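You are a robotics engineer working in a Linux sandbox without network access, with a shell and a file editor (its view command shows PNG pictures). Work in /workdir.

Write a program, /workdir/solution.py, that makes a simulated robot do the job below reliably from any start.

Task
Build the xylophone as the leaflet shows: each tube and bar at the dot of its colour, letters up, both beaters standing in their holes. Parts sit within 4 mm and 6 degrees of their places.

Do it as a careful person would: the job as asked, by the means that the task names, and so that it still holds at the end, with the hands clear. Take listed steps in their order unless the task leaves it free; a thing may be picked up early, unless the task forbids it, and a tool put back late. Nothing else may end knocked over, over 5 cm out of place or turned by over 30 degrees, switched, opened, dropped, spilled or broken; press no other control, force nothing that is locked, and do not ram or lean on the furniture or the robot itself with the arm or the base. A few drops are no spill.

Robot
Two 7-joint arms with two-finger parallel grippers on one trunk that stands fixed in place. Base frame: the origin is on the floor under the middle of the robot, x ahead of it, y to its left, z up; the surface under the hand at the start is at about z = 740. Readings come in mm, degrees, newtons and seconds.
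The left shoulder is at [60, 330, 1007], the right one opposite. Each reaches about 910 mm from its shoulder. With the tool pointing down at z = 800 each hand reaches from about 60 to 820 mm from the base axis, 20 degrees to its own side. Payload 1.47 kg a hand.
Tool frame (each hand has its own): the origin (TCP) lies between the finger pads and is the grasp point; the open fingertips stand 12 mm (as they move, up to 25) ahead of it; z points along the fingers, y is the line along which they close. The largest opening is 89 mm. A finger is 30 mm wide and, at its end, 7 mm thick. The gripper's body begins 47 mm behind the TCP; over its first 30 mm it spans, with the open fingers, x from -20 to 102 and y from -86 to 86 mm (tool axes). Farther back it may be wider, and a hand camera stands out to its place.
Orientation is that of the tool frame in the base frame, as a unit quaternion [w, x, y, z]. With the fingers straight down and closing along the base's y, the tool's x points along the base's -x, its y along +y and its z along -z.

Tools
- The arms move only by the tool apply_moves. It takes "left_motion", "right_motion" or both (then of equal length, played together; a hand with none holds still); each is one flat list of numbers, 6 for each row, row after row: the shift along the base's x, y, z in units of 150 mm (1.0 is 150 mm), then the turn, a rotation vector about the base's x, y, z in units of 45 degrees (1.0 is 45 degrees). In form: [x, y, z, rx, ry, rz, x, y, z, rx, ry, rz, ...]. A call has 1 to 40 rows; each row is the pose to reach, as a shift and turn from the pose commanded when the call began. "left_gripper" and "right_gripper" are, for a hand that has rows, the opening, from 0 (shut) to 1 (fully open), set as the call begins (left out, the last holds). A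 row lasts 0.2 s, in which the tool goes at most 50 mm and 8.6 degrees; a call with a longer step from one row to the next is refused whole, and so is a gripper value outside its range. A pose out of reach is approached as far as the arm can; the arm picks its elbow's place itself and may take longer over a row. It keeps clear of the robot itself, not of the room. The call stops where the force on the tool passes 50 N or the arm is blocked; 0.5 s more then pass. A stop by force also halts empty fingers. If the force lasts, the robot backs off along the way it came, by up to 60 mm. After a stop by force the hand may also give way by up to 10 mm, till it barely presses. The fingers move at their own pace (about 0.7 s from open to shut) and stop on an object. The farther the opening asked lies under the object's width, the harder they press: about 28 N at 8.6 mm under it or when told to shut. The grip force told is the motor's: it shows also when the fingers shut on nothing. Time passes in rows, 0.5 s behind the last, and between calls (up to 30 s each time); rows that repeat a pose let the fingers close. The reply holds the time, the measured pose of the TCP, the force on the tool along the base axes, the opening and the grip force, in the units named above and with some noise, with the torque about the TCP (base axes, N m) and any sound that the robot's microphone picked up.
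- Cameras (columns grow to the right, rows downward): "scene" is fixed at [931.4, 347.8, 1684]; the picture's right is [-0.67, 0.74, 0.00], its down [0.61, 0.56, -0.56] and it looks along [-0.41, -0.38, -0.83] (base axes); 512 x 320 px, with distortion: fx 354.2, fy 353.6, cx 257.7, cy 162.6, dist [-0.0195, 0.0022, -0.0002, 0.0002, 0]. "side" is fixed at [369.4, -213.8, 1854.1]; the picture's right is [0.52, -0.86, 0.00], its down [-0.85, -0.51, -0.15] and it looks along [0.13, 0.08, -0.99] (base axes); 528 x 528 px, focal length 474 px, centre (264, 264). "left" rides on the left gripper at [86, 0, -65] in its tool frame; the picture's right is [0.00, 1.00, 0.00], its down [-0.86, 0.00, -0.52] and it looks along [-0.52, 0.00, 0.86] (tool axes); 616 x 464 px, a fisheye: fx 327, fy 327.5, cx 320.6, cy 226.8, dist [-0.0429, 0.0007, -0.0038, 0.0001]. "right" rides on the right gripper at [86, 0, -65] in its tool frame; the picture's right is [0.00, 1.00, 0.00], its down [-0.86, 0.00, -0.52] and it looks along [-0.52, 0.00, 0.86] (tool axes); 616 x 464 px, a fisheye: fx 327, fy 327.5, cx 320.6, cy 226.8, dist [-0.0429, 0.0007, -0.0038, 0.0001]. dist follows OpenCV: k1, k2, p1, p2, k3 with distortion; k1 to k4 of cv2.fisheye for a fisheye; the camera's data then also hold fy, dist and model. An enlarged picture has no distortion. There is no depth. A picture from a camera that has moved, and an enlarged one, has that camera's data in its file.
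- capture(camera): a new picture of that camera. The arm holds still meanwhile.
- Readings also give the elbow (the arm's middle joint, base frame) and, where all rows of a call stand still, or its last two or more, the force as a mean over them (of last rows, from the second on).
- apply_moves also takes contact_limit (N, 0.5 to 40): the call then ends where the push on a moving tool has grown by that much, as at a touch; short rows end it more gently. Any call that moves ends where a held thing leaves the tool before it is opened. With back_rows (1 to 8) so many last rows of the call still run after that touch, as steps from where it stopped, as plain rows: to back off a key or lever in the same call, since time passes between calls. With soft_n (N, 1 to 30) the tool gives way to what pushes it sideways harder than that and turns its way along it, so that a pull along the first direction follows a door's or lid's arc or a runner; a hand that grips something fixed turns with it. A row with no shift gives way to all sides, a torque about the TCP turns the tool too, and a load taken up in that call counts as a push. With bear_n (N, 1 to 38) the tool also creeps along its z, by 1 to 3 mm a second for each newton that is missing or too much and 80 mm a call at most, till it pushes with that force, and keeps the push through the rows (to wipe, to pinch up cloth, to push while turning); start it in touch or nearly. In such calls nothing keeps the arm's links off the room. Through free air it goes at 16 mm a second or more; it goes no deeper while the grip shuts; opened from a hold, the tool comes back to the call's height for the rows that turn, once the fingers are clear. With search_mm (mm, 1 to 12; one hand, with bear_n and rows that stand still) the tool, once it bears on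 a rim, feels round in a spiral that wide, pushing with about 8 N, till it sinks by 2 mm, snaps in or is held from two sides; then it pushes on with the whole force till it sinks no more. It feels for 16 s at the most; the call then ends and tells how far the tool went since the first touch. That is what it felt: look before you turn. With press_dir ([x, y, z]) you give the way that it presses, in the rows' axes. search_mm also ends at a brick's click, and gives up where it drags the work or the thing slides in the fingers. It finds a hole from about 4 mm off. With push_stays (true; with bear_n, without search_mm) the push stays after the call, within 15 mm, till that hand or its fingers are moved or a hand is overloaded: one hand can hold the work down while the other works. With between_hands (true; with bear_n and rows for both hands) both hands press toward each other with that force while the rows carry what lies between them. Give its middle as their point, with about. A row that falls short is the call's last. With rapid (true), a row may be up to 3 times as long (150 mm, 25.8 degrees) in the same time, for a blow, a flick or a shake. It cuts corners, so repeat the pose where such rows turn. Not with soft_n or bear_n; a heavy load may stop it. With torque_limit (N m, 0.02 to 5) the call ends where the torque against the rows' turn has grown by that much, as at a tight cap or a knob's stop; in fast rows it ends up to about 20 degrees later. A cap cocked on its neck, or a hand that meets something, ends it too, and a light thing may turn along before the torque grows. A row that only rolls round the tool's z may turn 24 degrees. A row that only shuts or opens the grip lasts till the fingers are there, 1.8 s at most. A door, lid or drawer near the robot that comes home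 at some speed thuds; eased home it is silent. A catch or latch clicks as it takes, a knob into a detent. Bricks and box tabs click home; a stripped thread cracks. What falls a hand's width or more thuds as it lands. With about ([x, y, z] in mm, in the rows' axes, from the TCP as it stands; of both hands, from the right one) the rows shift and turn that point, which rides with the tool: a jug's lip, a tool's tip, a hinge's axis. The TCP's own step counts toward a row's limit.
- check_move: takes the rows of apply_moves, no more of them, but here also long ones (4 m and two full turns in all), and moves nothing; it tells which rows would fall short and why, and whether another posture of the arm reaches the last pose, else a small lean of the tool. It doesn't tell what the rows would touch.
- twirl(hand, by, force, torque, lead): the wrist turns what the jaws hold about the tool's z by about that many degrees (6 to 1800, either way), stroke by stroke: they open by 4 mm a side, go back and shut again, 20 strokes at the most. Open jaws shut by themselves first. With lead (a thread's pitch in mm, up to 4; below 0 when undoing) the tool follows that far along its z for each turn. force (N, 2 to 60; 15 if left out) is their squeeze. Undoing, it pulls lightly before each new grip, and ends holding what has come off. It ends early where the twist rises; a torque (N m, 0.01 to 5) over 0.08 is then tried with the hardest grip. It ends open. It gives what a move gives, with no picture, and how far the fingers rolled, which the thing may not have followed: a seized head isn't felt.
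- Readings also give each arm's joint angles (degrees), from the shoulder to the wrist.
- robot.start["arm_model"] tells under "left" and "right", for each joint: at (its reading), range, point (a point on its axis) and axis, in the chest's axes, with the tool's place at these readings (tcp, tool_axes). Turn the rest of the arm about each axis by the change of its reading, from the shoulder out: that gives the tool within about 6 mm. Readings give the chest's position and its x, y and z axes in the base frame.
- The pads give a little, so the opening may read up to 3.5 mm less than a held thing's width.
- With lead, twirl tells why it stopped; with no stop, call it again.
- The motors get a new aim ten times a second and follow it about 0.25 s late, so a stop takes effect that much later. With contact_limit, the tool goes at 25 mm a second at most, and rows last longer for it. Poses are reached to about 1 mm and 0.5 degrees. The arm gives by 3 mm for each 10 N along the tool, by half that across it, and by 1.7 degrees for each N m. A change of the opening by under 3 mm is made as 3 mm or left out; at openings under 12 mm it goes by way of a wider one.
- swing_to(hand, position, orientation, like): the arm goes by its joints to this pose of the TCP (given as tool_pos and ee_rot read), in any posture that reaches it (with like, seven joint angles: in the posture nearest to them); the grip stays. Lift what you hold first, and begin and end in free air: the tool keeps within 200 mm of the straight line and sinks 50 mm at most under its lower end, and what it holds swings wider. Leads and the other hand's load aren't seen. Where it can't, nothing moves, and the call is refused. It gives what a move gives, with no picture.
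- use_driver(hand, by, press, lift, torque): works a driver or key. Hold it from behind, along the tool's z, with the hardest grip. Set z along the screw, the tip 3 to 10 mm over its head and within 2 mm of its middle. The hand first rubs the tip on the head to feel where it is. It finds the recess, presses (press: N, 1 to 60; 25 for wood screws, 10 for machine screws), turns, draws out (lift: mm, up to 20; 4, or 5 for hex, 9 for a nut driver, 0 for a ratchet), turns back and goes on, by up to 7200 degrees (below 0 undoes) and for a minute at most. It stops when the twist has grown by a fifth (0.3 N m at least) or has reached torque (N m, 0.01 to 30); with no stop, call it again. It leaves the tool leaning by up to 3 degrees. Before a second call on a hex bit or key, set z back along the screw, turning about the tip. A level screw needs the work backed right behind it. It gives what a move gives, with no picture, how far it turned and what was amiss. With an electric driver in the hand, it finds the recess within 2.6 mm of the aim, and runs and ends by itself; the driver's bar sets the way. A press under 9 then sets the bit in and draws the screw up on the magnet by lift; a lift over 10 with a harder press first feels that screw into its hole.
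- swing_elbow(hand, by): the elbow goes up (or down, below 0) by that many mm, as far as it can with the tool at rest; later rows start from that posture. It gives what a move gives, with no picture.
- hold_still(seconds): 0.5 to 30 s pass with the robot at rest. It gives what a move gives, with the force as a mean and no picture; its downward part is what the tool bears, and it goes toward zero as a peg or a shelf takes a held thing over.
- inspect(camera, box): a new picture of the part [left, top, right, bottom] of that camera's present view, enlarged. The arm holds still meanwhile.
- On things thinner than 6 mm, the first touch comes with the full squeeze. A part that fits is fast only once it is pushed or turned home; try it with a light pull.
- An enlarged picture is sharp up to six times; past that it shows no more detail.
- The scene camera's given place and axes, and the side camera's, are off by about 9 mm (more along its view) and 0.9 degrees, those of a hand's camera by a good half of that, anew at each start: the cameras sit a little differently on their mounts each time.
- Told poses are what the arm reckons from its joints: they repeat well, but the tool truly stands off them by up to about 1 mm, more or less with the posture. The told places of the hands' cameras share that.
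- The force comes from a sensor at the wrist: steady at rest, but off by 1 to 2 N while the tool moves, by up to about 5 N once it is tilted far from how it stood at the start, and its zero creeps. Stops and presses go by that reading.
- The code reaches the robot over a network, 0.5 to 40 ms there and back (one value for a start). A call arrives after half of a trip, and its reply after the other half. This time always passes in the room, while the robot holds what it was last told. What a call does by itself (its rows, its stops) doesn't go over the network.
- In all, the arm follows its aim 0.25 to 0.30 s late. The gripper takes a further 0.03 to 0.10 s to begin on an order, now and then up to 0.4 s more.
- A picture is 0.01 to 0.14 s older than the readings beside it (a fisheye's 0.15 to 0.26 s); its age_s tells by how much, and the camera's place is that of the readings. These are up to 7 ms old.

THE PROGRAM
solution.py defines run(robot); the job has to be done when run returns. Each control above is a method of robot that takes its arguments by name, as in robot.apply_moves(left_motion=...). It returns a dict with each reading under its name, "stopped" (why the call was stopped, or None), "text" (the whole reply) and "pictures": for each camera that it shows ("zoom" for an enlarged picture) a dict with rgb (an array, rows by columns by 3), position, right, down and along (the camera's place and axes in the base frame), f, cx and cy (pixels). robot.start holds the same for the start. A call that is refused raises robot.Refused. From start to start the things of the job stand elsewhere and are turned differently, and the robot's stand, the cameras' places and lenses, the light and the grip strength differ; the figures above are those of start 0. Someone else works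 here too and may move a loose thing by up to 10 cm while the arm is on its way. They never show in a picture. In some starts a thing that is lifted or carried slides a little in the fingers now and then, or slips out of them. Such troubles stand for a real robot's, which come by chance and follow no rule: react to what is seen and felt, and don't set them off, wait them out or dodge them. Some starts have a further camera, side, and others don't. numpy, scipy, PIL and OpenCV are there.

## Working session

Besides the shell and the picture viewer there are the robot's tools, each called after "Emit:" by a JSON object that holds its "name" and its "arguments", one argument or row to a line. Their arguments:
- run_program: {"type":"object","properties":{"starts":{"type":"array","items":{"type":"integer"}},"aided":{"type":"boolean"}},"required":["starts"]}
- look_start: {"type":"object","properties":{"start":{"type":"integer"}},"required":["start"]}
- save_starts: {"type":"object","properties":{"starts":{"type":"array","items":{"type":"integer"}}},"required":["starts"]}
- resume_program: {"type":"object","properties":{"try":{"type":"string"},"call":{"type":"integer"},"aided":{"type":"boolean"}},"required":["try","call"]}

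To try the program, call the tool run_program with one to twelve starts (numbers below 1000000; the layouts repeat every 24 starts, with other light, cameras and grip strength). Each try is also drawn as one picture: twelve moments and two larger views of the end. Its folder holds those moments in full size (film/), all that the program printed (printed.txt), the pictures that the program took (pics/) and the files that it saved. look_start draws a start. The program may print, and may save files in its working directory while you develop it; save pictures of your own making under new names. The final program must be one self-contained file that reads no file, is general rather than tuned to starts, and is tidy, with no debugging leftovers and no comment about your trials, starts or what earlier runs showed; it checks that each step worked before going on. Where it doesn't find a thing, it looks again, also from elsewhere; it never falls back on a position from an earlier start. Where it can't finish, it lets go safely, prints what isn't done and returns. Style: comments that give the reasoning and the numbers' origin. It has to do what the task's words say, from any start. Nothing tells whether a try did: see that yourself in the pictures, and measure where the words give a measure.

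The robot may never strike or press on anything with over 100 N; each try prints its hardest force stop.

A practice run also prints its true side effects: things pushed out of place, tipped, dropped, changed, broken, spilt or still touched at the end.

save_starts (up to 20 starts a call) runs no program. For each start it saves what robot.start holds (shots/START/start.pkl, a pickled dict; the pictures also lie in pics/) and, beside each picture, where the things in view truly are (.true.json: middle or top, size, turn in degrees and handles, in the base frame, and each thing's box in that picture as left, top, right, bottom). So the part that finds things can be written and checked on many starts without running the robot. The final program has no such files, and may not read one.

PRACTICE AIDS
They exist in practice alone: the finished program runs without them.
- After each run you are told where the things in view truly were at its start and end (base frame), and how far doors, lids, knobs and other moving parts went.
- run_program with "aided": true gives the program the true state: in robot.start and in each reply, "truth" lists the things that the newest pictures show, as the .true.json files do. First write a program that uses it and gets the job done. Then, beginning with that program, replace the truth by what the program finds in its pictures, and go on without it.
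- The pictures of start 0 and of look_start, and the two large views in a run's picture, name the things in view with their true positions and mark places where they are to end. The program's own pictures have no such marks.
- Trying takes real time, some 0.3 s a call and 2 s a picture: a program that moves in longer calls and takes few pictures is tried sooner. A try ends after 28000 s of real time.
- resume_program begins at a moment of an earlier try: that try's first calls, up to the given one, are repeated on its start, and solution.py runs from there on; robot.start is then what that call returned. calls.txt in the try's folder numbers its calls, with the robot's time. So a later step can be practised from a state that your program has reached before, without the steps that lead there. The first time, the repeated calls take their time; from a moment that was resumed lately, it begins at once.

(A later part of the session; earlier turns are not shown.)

```bash
cd /workdir && ls && wc -l src/*.py && cat src/a_head.py src/b_view.py
```

```text
G.pkl
base.py
build.py
cal.pkl
cam.py
camb.py
dbg.py
dev_tail.py
e1.py
ed.py
geo.py
kin.py
lg.sh
lib.py
pics
runs
shots
solution.py
src
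start0
t1.py
t2.py
t3.py
t4.py
t5.py
t6.py
tools.py
v
  139 src/a_head.py
  239 src/b_view.py
  111 src/c_frame.py
  262 src/d_parts.py
  173 src/e_arm.py
   69 src/f_plan.py
  218 src/g_scene.py
  177 src/h_job.py
 1388 total
"""Builds the xylophone in the leaflet's order: six tubes, six bars, two beaters.

Everything is found with the two hand cameras, by fitting the known shapes of the parts to
the edges in a picture. Each camera's mount is first calibrated on the frame. For the tight
fits, the held part and the frame are measured in one and the same picture, so that errors of
the arm and of the camera's place cancel. Lengths are in mm, angles in degrees, and a pose is
a 4 x 4 matrix in the base frame unless said otherwise.
"""
import functools
import itertools
from collections import namedtuple

import cv2
import numpy as np
from scipy.optimize import least_squares
from scipy.spatial.transform import Rotation

# ---------------------------------------------------------------- geometry

X, Y, Z = np.eye(3)
inv = np.linalg.inv
norm = np.linalg.norm


def pose(position=(0, 0, 0), axes=np.eye(3)):
    T = np.eye(4)
    T[:3, :3], T[:3, 3] = axes, position
    return T


def turn(axis, degrees):
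    return pose(axes=Rotation.from_rotvec(np.multiply(axis, degrees), degrees=True).as_matrix())


def apply(T, points):
    return np.asarray(points, float) @ T[:3, :3].T + T[:3, 3]


def unit(v):
    return v / np.maximum(norm(v, axis=-1, keepdims=True), 1e-9)


def nudge(T, d):
    """T shifted by d[:3] and turned about its own origin by d[3:], both in base axes."""
    return pose(T[:3, 3] + d[:3], turn(d[3:], 1)[:3, :3] @ T[:3, :3])


def gap(A, B):
    """The d for which nudge(A, d) is B."""
    rotation = Rotation.from_matrix(B[:3, :3] @ A[:3, :3].T)
    return np.r_[B[:3, 3] - A[:3, 3], rotation.as_rotvec(degrees=True)]


def raised(T, height):
    return pose(Z * height) @ T


def heading(v):
    return np.degrees(np.arctan2(v[1], v[0]))


def angle(a, b):
    return np.degrees(np.arccos(np.clip(unit(a) @ unit(b), -1, 1)))


def wrap(degrees):
    return (degrees + 180) % 360 - 180


def ramp(x, low, high):
    """0 at low, 1 at high, straight between."""
    return np.clip((x - low) / (high - low), 0, 1)


def grid(*axes):
    return np.stack(np.meshgrid(*axes, indexing="ij"), -1).reshape(-1, len(axes)).astype(float)


class Solid:
    """A box, or a cylinder along its z, that can be hit or can hide what lies behind it."""

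    def __init__(self, T, low, high, round_=False):
        self.T = T @ pose(np.add(low, high) / 2)
        self.half = np.abs(np.subtract(high, low)) / 2
        self.round = round_

    def local(self, points):
        return (points - self.T[:3, 3]) @ self.T[:3, :3]

    def distance(self, points):
        p = self.local(points)
        d = np.abs(p) - self.half
        if self.round:
            d = np.stack([np.hypot(p[..., 0], p[..., 1]) - self.half[0], d[..., 2]], -1)
        return norm(np.maximum(d, 0), axis=-1) + np.minimum(d.max(-1), 0)

    def hides(self, eye, points, grow):
        """Whether the lines of sight pass through the solid, grown by so many mm."""
        start = self.local(eye)
        way = self.local(points) - start + 1e-9
        half = self.half + grow
        a, b = (-half - start) / way, (half - start) / way
        enter, leave = np.minimum(a, b), np.maximum(a, b)
        if self.round:
            square = (way[:, :2] ** 2).sum(1)
            middle = -way[:, :2] @ start[:2] / square
            spread = middle ** 2 - (start[:2] @ start[:2] - half[0] ** 2) / square
            spread = np.sign(spread) * np.sqrt(np.abs(spread))
            enter[:, :2], leave[:, :2] = (middle - spread)[:, None], (middle + spread)[:, None]
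        return np.maximum(enter.max(1), 0) < np.minimum(leave.min(1), 1)

    def surface(self, step):
        counts = np.ceil(2 * self.half / step).astype(int) + 1
        p = grid(*(np.linspace(-1, 1, n) for n in counts))
        p = p[np.abs(p).max(1) > 0.999]
        if self.round:
            flat = p[:, :2]
            p[:, :2] = unit(flat) * np.abs(flat).max(1, keepdims=True)
        return apply(self.T, p * self.half)


def cylinder(T, radius, z0, z1):
    return Solid(T, (-radius, -radius, z0), (radius, radius, z1), True)


def hidden(eye, points, solids, grow):
    out = np.zeros(len(points), bool)
    for solid in solids:
        out |= solid.hides(eye, points, grow)
    return out


def clearance(points, solids):
    """The least distance from the points (last two axes) to any of the solids."""
    least = np.full(points.shape[:-2], 1e3)
    for solid in solids:
        least = np.minimum(least, solid.distance(points).min(-1))
    return least


# ---------------------------------------------------------------- pictures

COLOURS = ("red", "orange", "yellow", "green", "blue", "purple")
# Middle and half-width of each paint's hue, and the saturation from which it begins to count
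# and counts fully. Orange and yellow lie next to the wood, so they must be more saturated.
PAINT = {"red": (3, 15, 0.15, 0.35), "orange": (26, 13, 0.45, 0.62), "yellow": (51, 14, 0.22, 0.48),
         "green": (130, 40, 0.10, 0.25), "blue": (215, 20, 0.16, 0.32),
         "purple": (275, 28, 0.12, 0.28)}
# What an edge looks like on the way out: any change, brighter, darker, or the paint ends.
ANY, BRIGHTER, DARKER, PAINT_ENDS = range(4)


class View:
    """One picture of a hand camera, with the camera's corrected place."""

    def __init__(self, picture, mount, white, screens=()):
        axes = np.stack([picture["right"], picture["down"], picture["along"]], 1)
        self.told = pose(picture["position"], Rotation.from_matrix(axes).as_matrix())
        self.focal = np.array([picture["f"], picture.get("fy", picture["f"])])
        self.centre = np.array([picture["cx"], picture["cy"]])
        self.fisheye = picture["dist"] if picture.get("model") == "fisheye" else None
        self.rgb = picture["rgb"].astype(np.float32) / 255 / np.float32(white)
        self.screens = list(screens)        # the own fingers, which hide a part of the picture
        self.maps = {"rgb": self.rgb,
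                     "hsv": cv2.cvtColor(cv2.GaussianBlur(self.rgb, (0, 0), 0.8), cv2.COLOR_RGB2HSV)}
        self.set_mount(mount)

    def set_mount(self, mount):
        self.T = self.told @ nudge(np.eye(4), mount)
        self.eye = self.T[:3, 3]

    def project(self, points):
        c = (points - self.eye) @ self.T[:3, :3]
        side = np.hypot(c[..., 0], c[..., 1]) + 1e-9
        theta = np.arctan2(side, c[..., 2])
        if self.fisheye is None:
            radius = np.tan(np.minimum(theta, 1.4))
        else:
            radius = theta * np.polyval([*self.fisheye[::-1], 1], np.minimum(theta, 1.3) ** 2)
        return c[..., :2] * (radius / side)[..., None] * self.focal + self.centre

    def inside(self, uv, border=3):
        """In the picture, and in the circle that the fisheye lights (about 57 degrees)."""
        size = np.array(self.rgb.shape[1::-1])
        ok = ((uv > border) & (uv < size - 1 - border)).all(-1)
        if self.fisheye is not None:
            ok &= norm((uv - self.centre) / self.focal, axis=-1) < 0.96
        return ok

    def sees(self, points, screens=()):
        return (self.inside(self.project(points))
                & ~hidden(self.eye, points, [*self.screens, *screens], 2.0))

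    def map(self, name):
        """A picture that tells, from 0 to 1, how much each pixel looks like the named stuff."""
        if name not in self.maps:
            hue, saturation, value = cv2.split(self.map("hsv"))
            bright = value / np.percentile(value, 80)
            if name == "dark":      # grey or black, and darker than what lies round it
                against = value / (cv2.dilate(value, np.ones((61, 61))) + 0.02)
                result = ramp(against, 0.68, 0.45) * ramp(saturation * against, 0.20, 0.10)
            elif name == "wood":    # pale where the light is strong, unlike the dark floor
                result = (ramp(np.abs(hue - 38), 26, 16) * ramp(saturation, 0.06, 0.16)
                          * ramp(bright, 0.4, 0.65))
                result = np.maximum(result, 0.7 * ramp(value, 0.90, 0.97))
            else:
                middle, width, low, high = PAINT[name]
                result = (ramp(np.abs(wrap(hue - middle)), width, width / 2)
                          * ramp(saturation, low, high) * ramp(bright, 0.08, 0.2))
                if name == "yellow":    # glare turns this paint, and no other, quite white
                    result = np.maximum(result, 0.4 * ramp(value, 0.85, 0.95) * ramp(saturation, 0.3, 0.2))
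            self.maps[name] = result.astype(np.float32)
        return self.maps[name]

    def sample(self, name, uv):
        """The named map at pixels given as rows by columns by 2."""
        return cv2.remap(self.map(name), uv.astype(np.float32), None, cv2.INTER_LINEAR)

    def share(self, name, points, screens=()):
        """The mean of a map over those of the points that are in sight (0 if none is)."""
        points = points[self.sees(points, screens)]
        return float(self.sample(name, self.project(points)[None]).mean()) if len(points) else 0.0


def white_of(rgb):
    """The camera's colour cast, taken from the grey table and the white leaflet."""
    pixels = rgb.reshape(-1, 3)[::7].astype(float)
    white = np.ones(3)
    for tolerance in (0.3, 0.15, 0.1):
        high, low = (pixels / white).max(1), (pixels / white).min(1)
        grey = pixels[(high > 60) & (high < 235) & (high - low < tolerance * high)]
        if len(grey) > 100:
            white = np.median(grey / grey.mean(1, keepdims=True), 0)
    return white


# A model's edges are rows of: point, direction along the edge, direction outward, look.

def line(a, b, outward, look, step=5.0):
    a, b = np.asarray(a, float), np.asarray(b, float)
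    n = max(2, int(norm(b - a) / step))
    points = a + (b - a) * ((np.arange(n) + 0.5) / n)[:, None]
    return np.hstack([points, np.tile([*unit(b - a), *outward, look], (n, 1))])


def arc(centre, radius, look, n, middle=0.0, span=360.0):
    a = np.radians(middle + span * ((np.arange(n) + 0.5) / n - 0.5))
    outward = np.stack([np.cos(a), np.sin(a), np.zeros(n)], 1)
    return np.hstack([centre + radius * outward, np.cross(Z, outward), outward,
                      np.full((n, 1), look)])


def flanks(eye, radius, z0, z1, look, step=3.0):
    """The two lines along which the eye sees a cylinder about the z axis end."""
    spread = np.degrees(np.arccos(min(1.0, radius / norm(eye[:2]))))
    sides = [turn(Z, heading(eye) + s * spread)[:3, 0] for s in (1, -1)]
    return np.vstack([line(radius * n + Z * z0, radius * n + Z * z1, n, look, step) for n in sides])


def placed_edges(T, edges):
    turned = edges[:, 3:9].reshape(-1, 3) @ T[:3, :3].T
    return np.hstack([apply(T, edges[:, :3]), turned.reshape(-1, 6), edges[:, 9:]])


def match_edges(view, edges, paint, reach):
    """Looks across each model edge, reach pixels each way, for the step that suits it best.

    Returns the pixels found, the directions looked in, and how clear each step is (0 to 1).
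    """
    points, look = edges[:, :3], edges[:, 9:]
    uv = view.project(points)
    along = unit(view.project(points + 0.2 * edges[:, 3:6]) - uv)
    across = along[:, ::-1] * [1, -1]
    across *= np.where(((view.project(points + 0.2 * edges[:, 6:9]) - uv) * across).sum(1) < 0,
                       -1, 1)[:, None]
    steps = np.arange(-reach - 1, reach + 1.01, 0.5)
    ray = uv[:, None] + steps[None, :, None] * across[:, None]
    rgb = sum(view.sample("rgb", ray + k * along[:, None]) for k in (-1, 0, 1)) / 3
    change = np.sqrt(rgb[:, 4:]) - np.sqrt(rgb[:, :-4])     # the root lifts edges in the shade
    ray, steps = ray[:, 2:-2], steps[2:-2]
    strength = norm(change, axis=2)
    rises = change.sum(2) > 0
    suits = np.where(look == BRIGHTER, rises, np.where(look == DARKER, ~rises, 1.0))
    if paint:
        # Glare can bleach the paint, so a step without it still counts for a little.
        drop = (view.sample(paint, ray - 2.5 * across[:, None])
                - view.sample(paint, ray + 2.5 * across[:, None]))
        suits = np.where(look == PAINT_ENDS, np.clip(0.3 + drop, 0.05, 1), suits)
    peak = np.zeros(strength.shape, bool)
    peak[:, 1:-1] = (strength[:, 1:-1] >= strength[:, :-2]) & (strength[:, 1:-1] > strength[:, 2:])
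    worth = peak * suits * strength / (strength + 0.12)
    best = (worth * np.exp(-(steps / reach) ** 2)).argmax(1)
    # The root also shifts an edge toward its dark side, so its place comes from the plain values.
    rows = np.arange(len(best))
    plain = norm(rgb[:, 4:] - rgb[:, :-4], axis=2)
    near = np.clip(best[:, None] + np.arange(-2, 3), 1, len(steps) - 2)
    top = near[rows, plain[rows[:, None], near].argmax(1)]
    a, b, c = (plain[rows, top + k] for k in (-1, 0, 1))
    offset = steps[top] + np.clip(0.25 * (a - c) / np.minimum(a - 2 * b + c, -1e-6), -0.25, 0.25)
    return uv + offset[:, None] * across, across, ramp(worth[rows, best], 0.04, 0.25)


class Fit:
    """A shape's pose, refined on the edges of one picture.

    slack holds how far the guess may be off (three shifts and three turns, along the given
    axes); reach is how far, in mm, the edges are looked for at first. support is the share of
    the visible edges that were found where the fitted shape puts them.
    """

    def __init__(self, view, shape, guess, slack, reach=4.0, screens=(), axes=np.eye(3)):
        self.view, self.T, self.support, self.count = view, guess, 0.0, 0
        prior = np.kron(np.eye(2), axes.T) / np.asarray(slack, float)[:, None]
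        scale = view.focal[0] / norm(guess[:3, 3] - view.eye)
        for width in np.geomspace(max(3.0, reach * scale), 2.5, 5).round()[[0, 0, 1, 2, 2, 3, 4, 4]]:
            local = shape.edges(apply(inv(self.T), view.eye))
            local = local[view.sees(apply(self.T, local[:, :3]), screens)]
            if len(local) < 12:
                return
            self.points = local[:, :3]
            self.found, self.across, self.clear = match_edges(
                view, placed_edges(self.T, local), shape.paint, width)
            for _ in range(3):
                self.improve(guess, prior, width / 4)
        self.count = len(local)
        self.support = float((self.clear * (np.abs(self.misfit(self.T)) < 1.2)).mean())

    def misfit(self, T):
        return ((self.view.project(apply(T, self.points)) - self.found) * self.across).sum(1)

    def improve(self, guess, prior, outlier):
        """One Gauss-Newton step. Neighbouring samples err alike, hence a whole pixel as error."""
        error = self.misfit(self.T)
        slope = np.stack([self.misfit(nudge(self.T, d)) - error for d in np.eye(6) * 0.01], 1) * 100
        weight = np.sqrt(self.clear) / (1 + (error / outlier) ** 2)
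        A = np.vstack([slope * weight[:, None], prior])
        b = np.r_[error * weight, prior @ gap(guess, self.T)]
        self.T = nudge(self.T, -np.linalg.lstsq(A, b, rcond=None)[0])


def scan(view, layers, centre, radius, yaws, cell, count, screens=()):
    """Slides and turns a template over the picture, as seen from above.

    A layer is (map's name, points, weight); the points' x and y count from the thing's origin
    and their z is the height in the room. Points out of sight score a fixed 0.3, so a thing
    that is partly hidden can still win. Returns the best places as (score, x, y, yaw).
    """
    n = int(radius / cell)
    pad = int(max(norm(points[:, :2], axis=1).max() for _, points, _ in layers) / cell) + 2
    ticks = np.arange(-n - pad, n + pad + 1) * cell
    plans, taps = {}, []
    for name, points, weight in layers:
        for point in points:
            key = (name, round(point[2]))
            if key not in plans:
                plane = grid(ticks + centre[0], ticks + centre[1], [key[1]])
                uv = view.project(plane).reshape(len(ticks), -1, 2)
                seen = view.sees(plane, screens).reshape(len(ticks), -1)
                plan = np.where(seen, view.sample(name, uv), 0.3).astype(np.float32)
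                plans[key] = cv2.GaussianBlur(plan, (0, 0), 0.6)
            taps.append((plans[key], point, np.float32(weight / len(points))))
    spots = np.array([point for _, point, _ in taps])
    size = 2 * n + 1
    scores = np.zeros((len(yaws), size, size), np.float32)
    for score, yaw in zip(scores, yaws):
        cells = (apply(turn(Z, yaw), spots)[:, :2] / cell).round().astype(int) + pad
        for (plan, _, weight), (i, j) in zip(taps, cells):
            score += weight * plan[i:i + size, j:j + size]
    best = []
    for _ in range(count):
        k, i, j = np.unravel_index(scores.argmax(), scores.shape)
        best.append((float(scores[k, i, j]), centre[0] + (i - n) * cell, centre[1] + (j - n) * cell,
                     float(yaws[k])))
        near = int(15 / cell)
        alike = np.abs(wrap(np.asarray(yaws) - yaws[k])) < 25
        scores[alike, max(0, i - near):i + near + 1, max(0, j - near):j + near + 1] = -9
    return best
```

```bash
cd /workdir && cat src/c_frame.py src/d_parts.py
```

```text
# ---------------------------------------------------------------- the frame

# The sizes of the frame and the parts were measured in calibrated pictures of the hand cameras.
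TABLE = 740.0
DECK = TABLE + 98.0


class Frame:
    """Origin: the middle of the deck's top; x runs from the red end to the beaters' block."""

    paint = None
    HALF_LENGTH, HALF_WIDTH = 170.0, 70.0
    SLOT_X = -138.0 + 46.0 * np.arange(6)
    PIN_Y = 53.0 - 2.8 * np.arange(6)           # the rails run through the pins
    RAIL_TOP, FELT, PIN_TOP = 20.0, 2.0, 42.0
    HOLE_RADIUS, DOT_Y = 14.0, -64.5
    SOCKETS = np.array([[147.0, 35.0, 0.0], [147.0, -35.0, 0.0]])
    SOCKET_RADIUS = 4.2

    def __init__(self):
        self.T = None
        slope = heading([self.SLOT_X[5] - self.SLOT_X[0], self.PIN_Y[5] - self.PIN_Y[0]])
        self.rails = [pose((-24, s * 46.06, 0)) @ turn(Z, s * slope) for s in (1, -1)]

    def rail_solids(self, T):
        return [Solid(T @ rail, (-138, -5, 0), (138, 5, self.RAIL_TOP)) for rail in self.rails]

    def pin_solids(self, T, slots=range(6)):
        return [cylinder(T @ pose((self.SLOT_X[i], s * self.PIN_Y[i], 0)), 2, self.RAIL_TOP,
                         self.PIN_TOP) for i in slots for s in (1, -1)]

    def solids(self, T):
        body = Solid(T, (-self.HALF_LENGTH, -self.HALF_WIDTH, TABLE - DECK),
                     (self.HALF_LENGTH, self.HALF_WIDTH, 0))
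        return [body, *self.rail_solids(T), *self.pin_solids(T)]

    def edges(self, eye):
        a, b = self.HALF_LENGTH, self.HALF_WIDTH
        flat = [line((-a, s * b, 0), (a, s * b, 0), s * Y, ANY) for s in (1, -1)]
        flat += [line((s * a, -b, 0), (s * a, b, 0), s * X, ANY) for s in (1, -1)]
        flat += [arc(X * x, self.HOLE_RADIUS, BRIGHTER, 20) for x in self.SLOT_X]
        flat += [arc((x, self.DOT_Y, 0), 5, ANY, 8) for x in self.SLOT_X]
        flat += [arc(socket, self.SOCKET_RADIUS, BRIGHTER, 16) for socket in self.SOCKETS]
        flat += [line((-155, -58.8, 0), (114, -58.8, 0), Y, BRIGHTER),
                 line((115, -69, 0), (115, -60, 0), X, BRIGHTER, 2)]
        flat = np.vstack(flat)
        edges = [flat[~hidden(eye, flat[:, :3], self.rail_solids(np.eye(4)), 1.2)]]
        for rail in self.rails:
            seen_from = apply(inv(rail), eye)
            for out, a, b, step in ((Y, (-135, 5), (135, 5), 6), (-Y, (-135, -5), (135, -5), 6),
                                    (X, (138, -4), (138, 4), 2), (-X, (-138, -4), (-138, 4), 2)):
                # On the side that faces the eye, the dark felt ends at its lower edge.
                z = self.RAIL_TOP - self.FELT * ((seen_from - (*a, 0)) @ out > 0)
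                edges.append(placed_edges(rail, line((*a, z), (*b, z), out, BRIGHTER, step)))
        return np.vstack(edges)

    def template(self, bars):
        """Wood with dark rails and a dark strip; bars are the slots whose bars lie on it."""
        def bare(points):
            covered = (np.abs(points[:, :1] - self.SLOT_X[list(bars)]) < 20).any(1)
            return points[~covered] + Z * DECK

        wood = bare(np.vstack([grid(np.arange(-160, 115, 23), [-22, 22, 64], [0]),
                               grid([128, 145, 162], [-60, -15, 15, 60], [0])]))
        dark = bare(np.vstack([*(apply(rail, grid(np.arange(-135, 136, 11.5), [0], [self.RAIL_TOP]))
                                 for rail in self.rails),
                               grid(self.SLOT_X[:5] + 23, [self.DOT_Y], [0])]))
        around = bare(np.vstack([grid([-180, 180], [-50, 0, 50], [0]),
                                 grid(np.arange(-150, 160, 50), [-80, 80], [0])]))
        layers = [("wood", wood, 1.0), ("dark", dark, 1.0), ("wood", dark, -0.5),
                  ("wood", around, -0.3)]
        return layers + [(COLOURS[i], grid([self.SLOT_X[i] - 9, self.SLOT_X[i] + 9], [-60, -25, 25, 60],
                                           [DECK + 34]), 0.2) for i in bars]

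    def dots_agree(self, view, T, screens):
        """Whether the dots in sight, two at least, show the colours that go with their slots."""
        screens = [*screens, *self.rail_solids(T), *self.pin_solids(T)]
        votes = []
        for colour, x in zip(COLOURS, self.SLOT_X):
            spots = apply(T, grid([x - 1.5, x + 1.5], [self.DOT_Y - 1.5, self.DOT_Y + 1.5], [0]))
            if view.sees(spots, screens).any():
                votes.append(max(COLOURS, key=lambda c: view.share(c, spots, screens)) == colour)
        return sum(votes) >= 2 and np.mean(votes) > 0.6


def calibrate(fits):
    """The camera's mount error and the frame's pose, from fits of the frame seen from all round.

    Returns both and the median misfit, in pixels, of the picture that agrees least.
    """
    first = fits[0].T

    def frame_pose(x):
        return pose(x[6:9]) @ turn(Z, x[9])

    def misfits(x):
        for fit in fits:
            fit.view.set_mount(x[:6])
        return [(fit.misfit(frame_pose(x)) * fit.clear)[used] for fit, used in zip(fits, good)]

    def residuals(x):
        # The mount is good to about 6 mm and 0.6 degrees, the table's height to about 1 mm.
        return np.concatenate([*misfits(x), x[:3] / 6, x[3:6] * 3, [(x[8] - DECK) * 3]])

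    good = [(np.abs(fit.misfit(fit.T)) < 1.5) & (fit.clear > 0.2) for fit in fits]
    x = np.r_[np.zeros(6), first[:2, 3], DECK, heading(first[:3, 0])]
    x = least_squares(residuals, x).x
    x = least_squares(residuals, x, loss="soft_l1").x
    return x[:6], frame_pose(x), max(np.median(np.abs(m)) for m in misfits(x))


# ---------------------------------------------------------------- the parts

def ring(radius, z, n=12):
    return arc(Z * z, radius, ANY, n)[:, :3]


def rim(eye, radius, z, face, n):
    """The edge where a cylinder about z meets its end face, which looks up (1) or down (-1)."""
    edges = arc(Z * z, radius, PAINT_ENDS, n)
    to_eye = eye - edges[:, :3]
    wall_seen, face_seen = (to_eye * edges[:, 6:9]).sum(1) > 0, to_eye[:, 2] * face > 0
    edges[wall_seen & face_seen, 9] = ANY
    edges[wall_seen != face_seen, 8] = face
    return edges[wall_seen | face_seen]


# A way to hold a part: its pose in the tool's frame, the distance of the pads, and a cost.
Grip = namedtuple("Grip", "T span cost")


class Part:
    """What tubes, bars and beaters have in common.

    T is the pose last seen, None if unknown; the part's z points up when it is built in.
    rests(level) lists the ways it can rest on a level surface, the most useful first, each as
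    its pose at x = y = yaw = 0. grips() lists ways to hold it.
    A turn by any of its spins about its z changes nothing.
    """

    spins = range(0, 360, 15)
    usual = 1
    lift = 30.0
    leeway = [(0, np.eye(4))]
    play = [3, 1, 3, 0.7, 3, 0.7]

    def __init__(self, slot, name, last_seen):
        self.slot, self.name, self.last_seen = slot, name, np.array(last_seen, float)
        self.T, self.seated, self.mistaken = None, False, []

    def template(self, rest):
        """Its stuff where it shows from above, and none of it round about."""
        on, off = self.outline(rest)
        return [(self.stuff, apply(rest, on), 1.0), (self.stuff, apply(rest, off), -0.7)]

    def in_sight(self, view, T, screens):
        """The share of its edges that the picture can show."""
        return view.sees(apply(T, self.edges(apply(inv(T), view.eye))[:, :3]), screens).mean()

    def judge(self, view, guess, screens, reach):
        """Fits it near the guess. Returns a mark from 0 to 1 and the pose."""
        # What stands upright is known to be plumb, and so its height follows from one picture.
        plumb = len(self.spins) > 2 and abs(guess[2, 2]) > 0.99
        slack = [10, 10, 1.2, 0.6, 0.6, 1] if plumb else [8, 8, 6, 8, 8, 8]
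        fit = Fit(view, self, guess, slack, reach, screens)
        return (fit.support * ramp(self.likeness(view, fit.T, screens), 0, 0.25)
                * ramp(self.in_sight(view, fit.T, screens), 0.2, 0.6)), fit.T

    def sightings(self, view, rest, centre, radius, screens):
        """Marks and poses of what looks most like it, resting that way near the centre."""
        round_ = len(self.spins) > 2
        yaws = [0] if round_ and abs(rest[2, 2]) > 0.9 else np.arange(0, 360 if round_ else 180, 6)
        spots = scan(view, self.template(rest), centre, radius, yaws, 2.5, 5, screens[:1])
        return [self.judge(view, pose((x, y, 0)) @ turn(Z, yaw) @ rest, screens, 5)
                for score, x, y, yaw in spots if score > 0.2]

    def likeness(self, view, T, screens):
        """How much its upper side looks like its stuff. Its walls reflect what lies round it."""
        upper = apply(T, self.outline(T)[0])
        shares = {c: view.share(c, upper, screens) for c in {*COLOURS, self.stuff}}
        return shares.pop(self.stuff) - max(shares.values())


class Tube(Part):
    """Origin: the middle of its open top. It hangs in its hole by the collar."""

    LENGTHS = (86.0, 77.0, 68.0, 57.0, 51.0, 43.0)
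    COLLAR, COLLAR_HEIGHT, BODY, BORE = 16.5, 13.5, 13.25, 11.4     # radii, but for the height
    FLOOR = 2.0
    width = 33.0

    def __init__(self, slot):
        super().__init__(slot, f"{COLOURS[slot]} tube", (560, 250))
        self.length = self.LENGTHS[slot]
        self.paint = self.stuff = COLOURS[slot]
        self.middle = -Z * self.length / 2
        self.place = pose((Frame.SLOT_X[slot], 0, self.COLLAR_HEIGHT))
        self.travel = self.length - self.COLLAR_HEIGHT      # from first touch to home
        self.leads = np.array([[0, 0, -self.length]])       # the points that enter first

    def solids(self, T):
        return [cylinder(T, self.COLLAR, -self.COLLAR_HEIGHT, 0),
                cylinder(T, self.BODY, -self.length, -self.COLLAR_HEIGHT)]

    def edges(self, eye):
        edges = [rim(eye, self.COLLAR, 0, 1, 48), rim(eye, self.BODY, -self.length, -1, 48),
                 flanks(eye, self.COLLAR, -self.COLLAR_HEIGHT, 0, PAINT_ENDS),
                 flanks(eye, self.BODY, -self.length, -self.COLLAR_HEIGHT, PAINT_ENDS, 2.5)]
        if eye[2] > 0.15 * norm(eye):
            edges.append(arc(0 * Z, self.BORE, BRIGHTER, 36))
        edges = np.vstack(edges)
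        edges = edges[~hidden(eye, edges[:, :3] + edges[:, 6:9] * 0.5, self.solids(np.eye(4)), -0.1)]
        # The floor, as far as it shows through the mouth, tells well how the tube leans.
        floor = arc(Z * (self.FLOOR - self.length), self.BORE, DARKER, 36)
        mouth = eye + (floor[:, :3] - eye) * eye[2] / (eye[2] - floor[:, 2:3])
        return np.vstack([edges, floor[(norm(mouth, axis=1) < self.BORE - 1.2) & (eye[2] > 0)]])

    def outline(self, rest):
        if rest[2, 2] > 0.5:
            return ring(14, 0), np.vstack([ring(21, 0), ring(5, 0, 4)])
        if rest[2, 2] < -0.5:
            return np.vstack([ring(9, -self.length), ring(14, -7)]), ring(22, -self.length)
        z, up = np.linspace(-self.length + 4, -4, 6), turn(Z, heading(rest[2]))
        return (apply(up, np.vstack([grid([10], [-8, 0, 8], z), grid([8], [-13, 13], [-4, -9])])),
                apply(up, np.vstack([grid([0], [-21, 21], z), grid([0], [-17, 17], z[:2]),
                                     grid([0], [-8, 0, 8], [7, -self.length - 7])])))

    def rests(self, level):
        slant = np.degrees((self.COLLAR - self.BODY) / self.travel)
        return [pose(Z * (level + self.length)),
                pose((self.length / 2, 0, level + self.COLLAR + 1)) @ turn(Y, 90 - slant),
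                pose(Z * level) @ turn(X, 180)]

    def grips(self):
        # By the collar, at the pads' ends. Steep tilts serve for a tube that lies or is upended.
        return [Grip(pose(Z * z) @ inv(tool_axes(0, tilt)), self.width, cost) for tilt, z, cost in
                ((31, 14, 0), (40, 14, 0.3), (22, 13, 0.2), (48, 15, 1), (10, 12, 1.0),
                 (31, 20, 3), (62, 15, 2.5), (72, 15, 3), (90, 15, 6))]


class Bar(Part):
    """Origin: the middle of the face with the letter; y runs along the bar."""

    LENGTHS = (190.0, 179.0, 169.0, 155.0, 147.0, 134.0)
    THICK, HOLE = 14.0, 3.6
    width = 32.0
    spins = (0, 180)
    usual = 3
    travel = Frame.PIN_TOP - Frame.RAIL_TOP
    leeway = [(0, np.eye(4)), (3, turn(Y, 7)), (3, turn(Y, -7))]
    play = [3, 1.5, 3, 4, 4, 4]

    def __init__(self, slot):
        super().__init__(slot, f"{COLOURS[slot]} bar", (620, -300))
        self.length = self.LENGTHS[slot]
        self.paint = self.stuff = COLOURS[slot]
        self.place = pose((Frame.SLOT_X[slot], 0, Frame.RAIL_TOP + self.THICK))
        self.leads = grid([0], Frame.PIN_Y[slot] * np.array([1, -1]), [-self.THICK])
        self.middle = -Z * self.THICK / 2
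        self.half = np.array([self.width, self.length, self.THICK]) / 2

    def solids(self, T):
        return [Solid(T, self.middle - self.half, self.middle + self.half)]

    def edges(self, eye):
        faces = [s * axis for axis in (X, Y, Z) for s in (1, -1)]
        # How wide each face looks, in mm. The far edge of a mere sliver can't be told apart.
        shown = [(unit(eye - self.middle - n * self.half) @ n) * (self.width if n[2] else self.THICK)
                 for n in faces]
        edges = []
        for (a, wide_a), (b, wide_b) in itertools.combinations(zip(faces, shown), 2):
            if a @ b == 0 and max(wide_a, wide_b) > 4:
                corner, along = self.middle + (a + b) * self.half, np.cross(a, b) * self.half
                if min(wide_a, wide_b) > 0:
                    outward, look = (b if wide_a > wide_b else a), ANY
                else:
                    outward, look = a + b, PAINT_ENDS
                edges.append(line(corner - along * 0.95, corner + along * 0.95, outward, look,
                                  4 if along[1] else 2.5))
        for z, wide in ((0, shown[4]), (-self.THICK, shown[5])):
            if wide > 8:
                edges += [arc((0, y, z), self.HOLE, BRIGHTER, 14) for y in self.leads[:, 1]]
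        return np.vstack(edges)

    def outline(self, rest):
        y = np.array([-0.46, -0.36, -0.17, 0.17, 0.36, 0.46]) * self.length
        ends = np.array([-1, 1]) * (self.length / 2 + 8)
        if abs(rest[2, 2]) > 0.5:
            return (grid([-11, 11], y, [0]),
                    np.vstack([grid([-24, 24], y, [0]), grid([-10, 0, 10], ends, [0])]))
        return (grid([16], y, [-4, -10]),
                np.vstack([grid([16], y, [8, -22]), grid([16], ends, [-4, -7, -10])]))

    def rests(self, level):
        slanted = [pose(Z * (level + 6)) @ turn(Y, roll) @ pose(-self.middle) for roll in (24, -24)]
        return [pose(Z * (level + 5 + self.THICK)), *slanted, pose((-7, 0, level + 16)) @ turn(Y, -90)]

    def letter_shows(self, view, T, z, screens):
        """Whether the face at z, by its middle, has marks much paler than its paint."""
        centre = apply(T, grid(np.arange(-7, 8), np.arange(-7, 8), [z]))
        centre = centre[view.sees(centre, screens)]
        if len(centre) < 120:
            return None
        saturation = view.sample("hsv", view.project(centre)[None])[0, :, 1]
        return bool(np.percentile(saturation, 6) < 0.65 * np.percentile(saturation, 85))

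    def grips(self):
        # Across its width, tilted along it. A lean across it gains reach; the pads then pinch
        # two opposite edges, and friction keeps the bar from rolling.
        grips = []
        for tilt, lean, depth, along in itertools.product(
                (31, 44, 16, 0), (0, 6, -6, 11, -11, 16, -16, 20, -20), (14, 11, 8), (0, -22, 22)):
            # depth: how far the fingers' lowest corner goes below the bar's top, at no lean
            sine, cosine = np.sin(np.radians(tilt)), np.cos(np.radians(tilt))
            hand = (pose(self.middle + Y * along) @ turn(Z, 90) @ turn(X, lean)
                    @ pose(Z * (7 - depth + 15 * sine + fingertip(self.width) * cosine))
                    @ pose(-X * 14 * sine) @ tool_axes(0, tilt))
            cost = abs(tilt - 31) / 30 + abs(lean) / 5 + (14 - depth) / 4 + abs(along) / 40
            grips.append(Grip(inv(hand), 2 * np.abs(hand[:3, 1]) @ self.half, cost))
        return grips


class Beater(Part):
    """Origin: the middle of its ball."""

    BALL, SHAFT, length = 12.0, 3.5, 173.0          # two radii, and from the origin to the tip
    width = 24.0
    travel = 40.0
    lift = 50.0
    middle = 0 * Z
    paint, stuff = None, "dark"

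    def __init__(self, slot):
        super().__init__(slot, f"beater {slot + 1}", (690, 280))
        self.place = pose(Frame.SOCKETS[slot] + Z * (self.length - self.travel))
        self.leads = np.array([[0, 0, -self.length]])

    def solids(self, T):
        return [cylinder(T, self.BALL, -8, 8), cylinder(T, 9, -self.BALL, self.BALL),
                cylinder(T, self.SHAFT, -self.length, -self.BALL)]

    def facing(self, eye):
        return turn(Z, heading(eye)) @ turn(Y, angle(Z, eye))

    def edges(self, eye):
        seen = self.BALL / norm(eye)
        ball = arc(Z * self.BALL * seen, self.BALL * np.sqrt(1 - seen ** 2), BRIGHTER, 40)
        shaft = np.vstack([flanks(eye, self.SHAFT, -self.length, -self.BALL, ANY, 4),
                           arc(-Z * self.length, self.SHAFT, ANY, 10, heading(eye), 130)])
        shaft[-10:, 8] = -1
        shaft = shaft[np.cos(np.arcsin(1.1 * seen)) > unit(shaft[:, :3] - eye) @ unit(-eye)]
        return np.vstack([placed_edges(self.facing(eye), ball), shaft])

    def outline(self, rest):
        level = pose(axes=rest[:3, :3].T)
        return apply(level, np.vstack([ring(9, 0), ring(4, 0, 4)])), apply(level, ring(17, 0))

    def template(self, rest):
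        layers = super().template(rest)
        if rest[2, 2] < 0.5:
            z = np.arange(-20, -self.length, -15)
            layers += [("orange", apply(rest, grid([0], [0], z)), 1.0),
                       ("orange", apply(rest, grid([0], [-8, 8], z)), -1.0)]
        return layers

    def rests(self, level):
        return [pose(Z * (level + self.length)), pose(Z * (level + self.BALL)) @ turn(Y, 87.2)]

    def grips(self):
        # By the ball. At tilts of 35 to 60 degrees it would hide the tip from the camera.
        return [Grip(pose(Z * z) @ inv(tool_axes(0, tilt)), self.width, cost) for tilt, z, cost in
                ((24, 12, 0), (31, 12, 0.3), (12, 12, 0.6), (35, 11, 1), (63, 14, 2.5), (70, 15, 3))]
```

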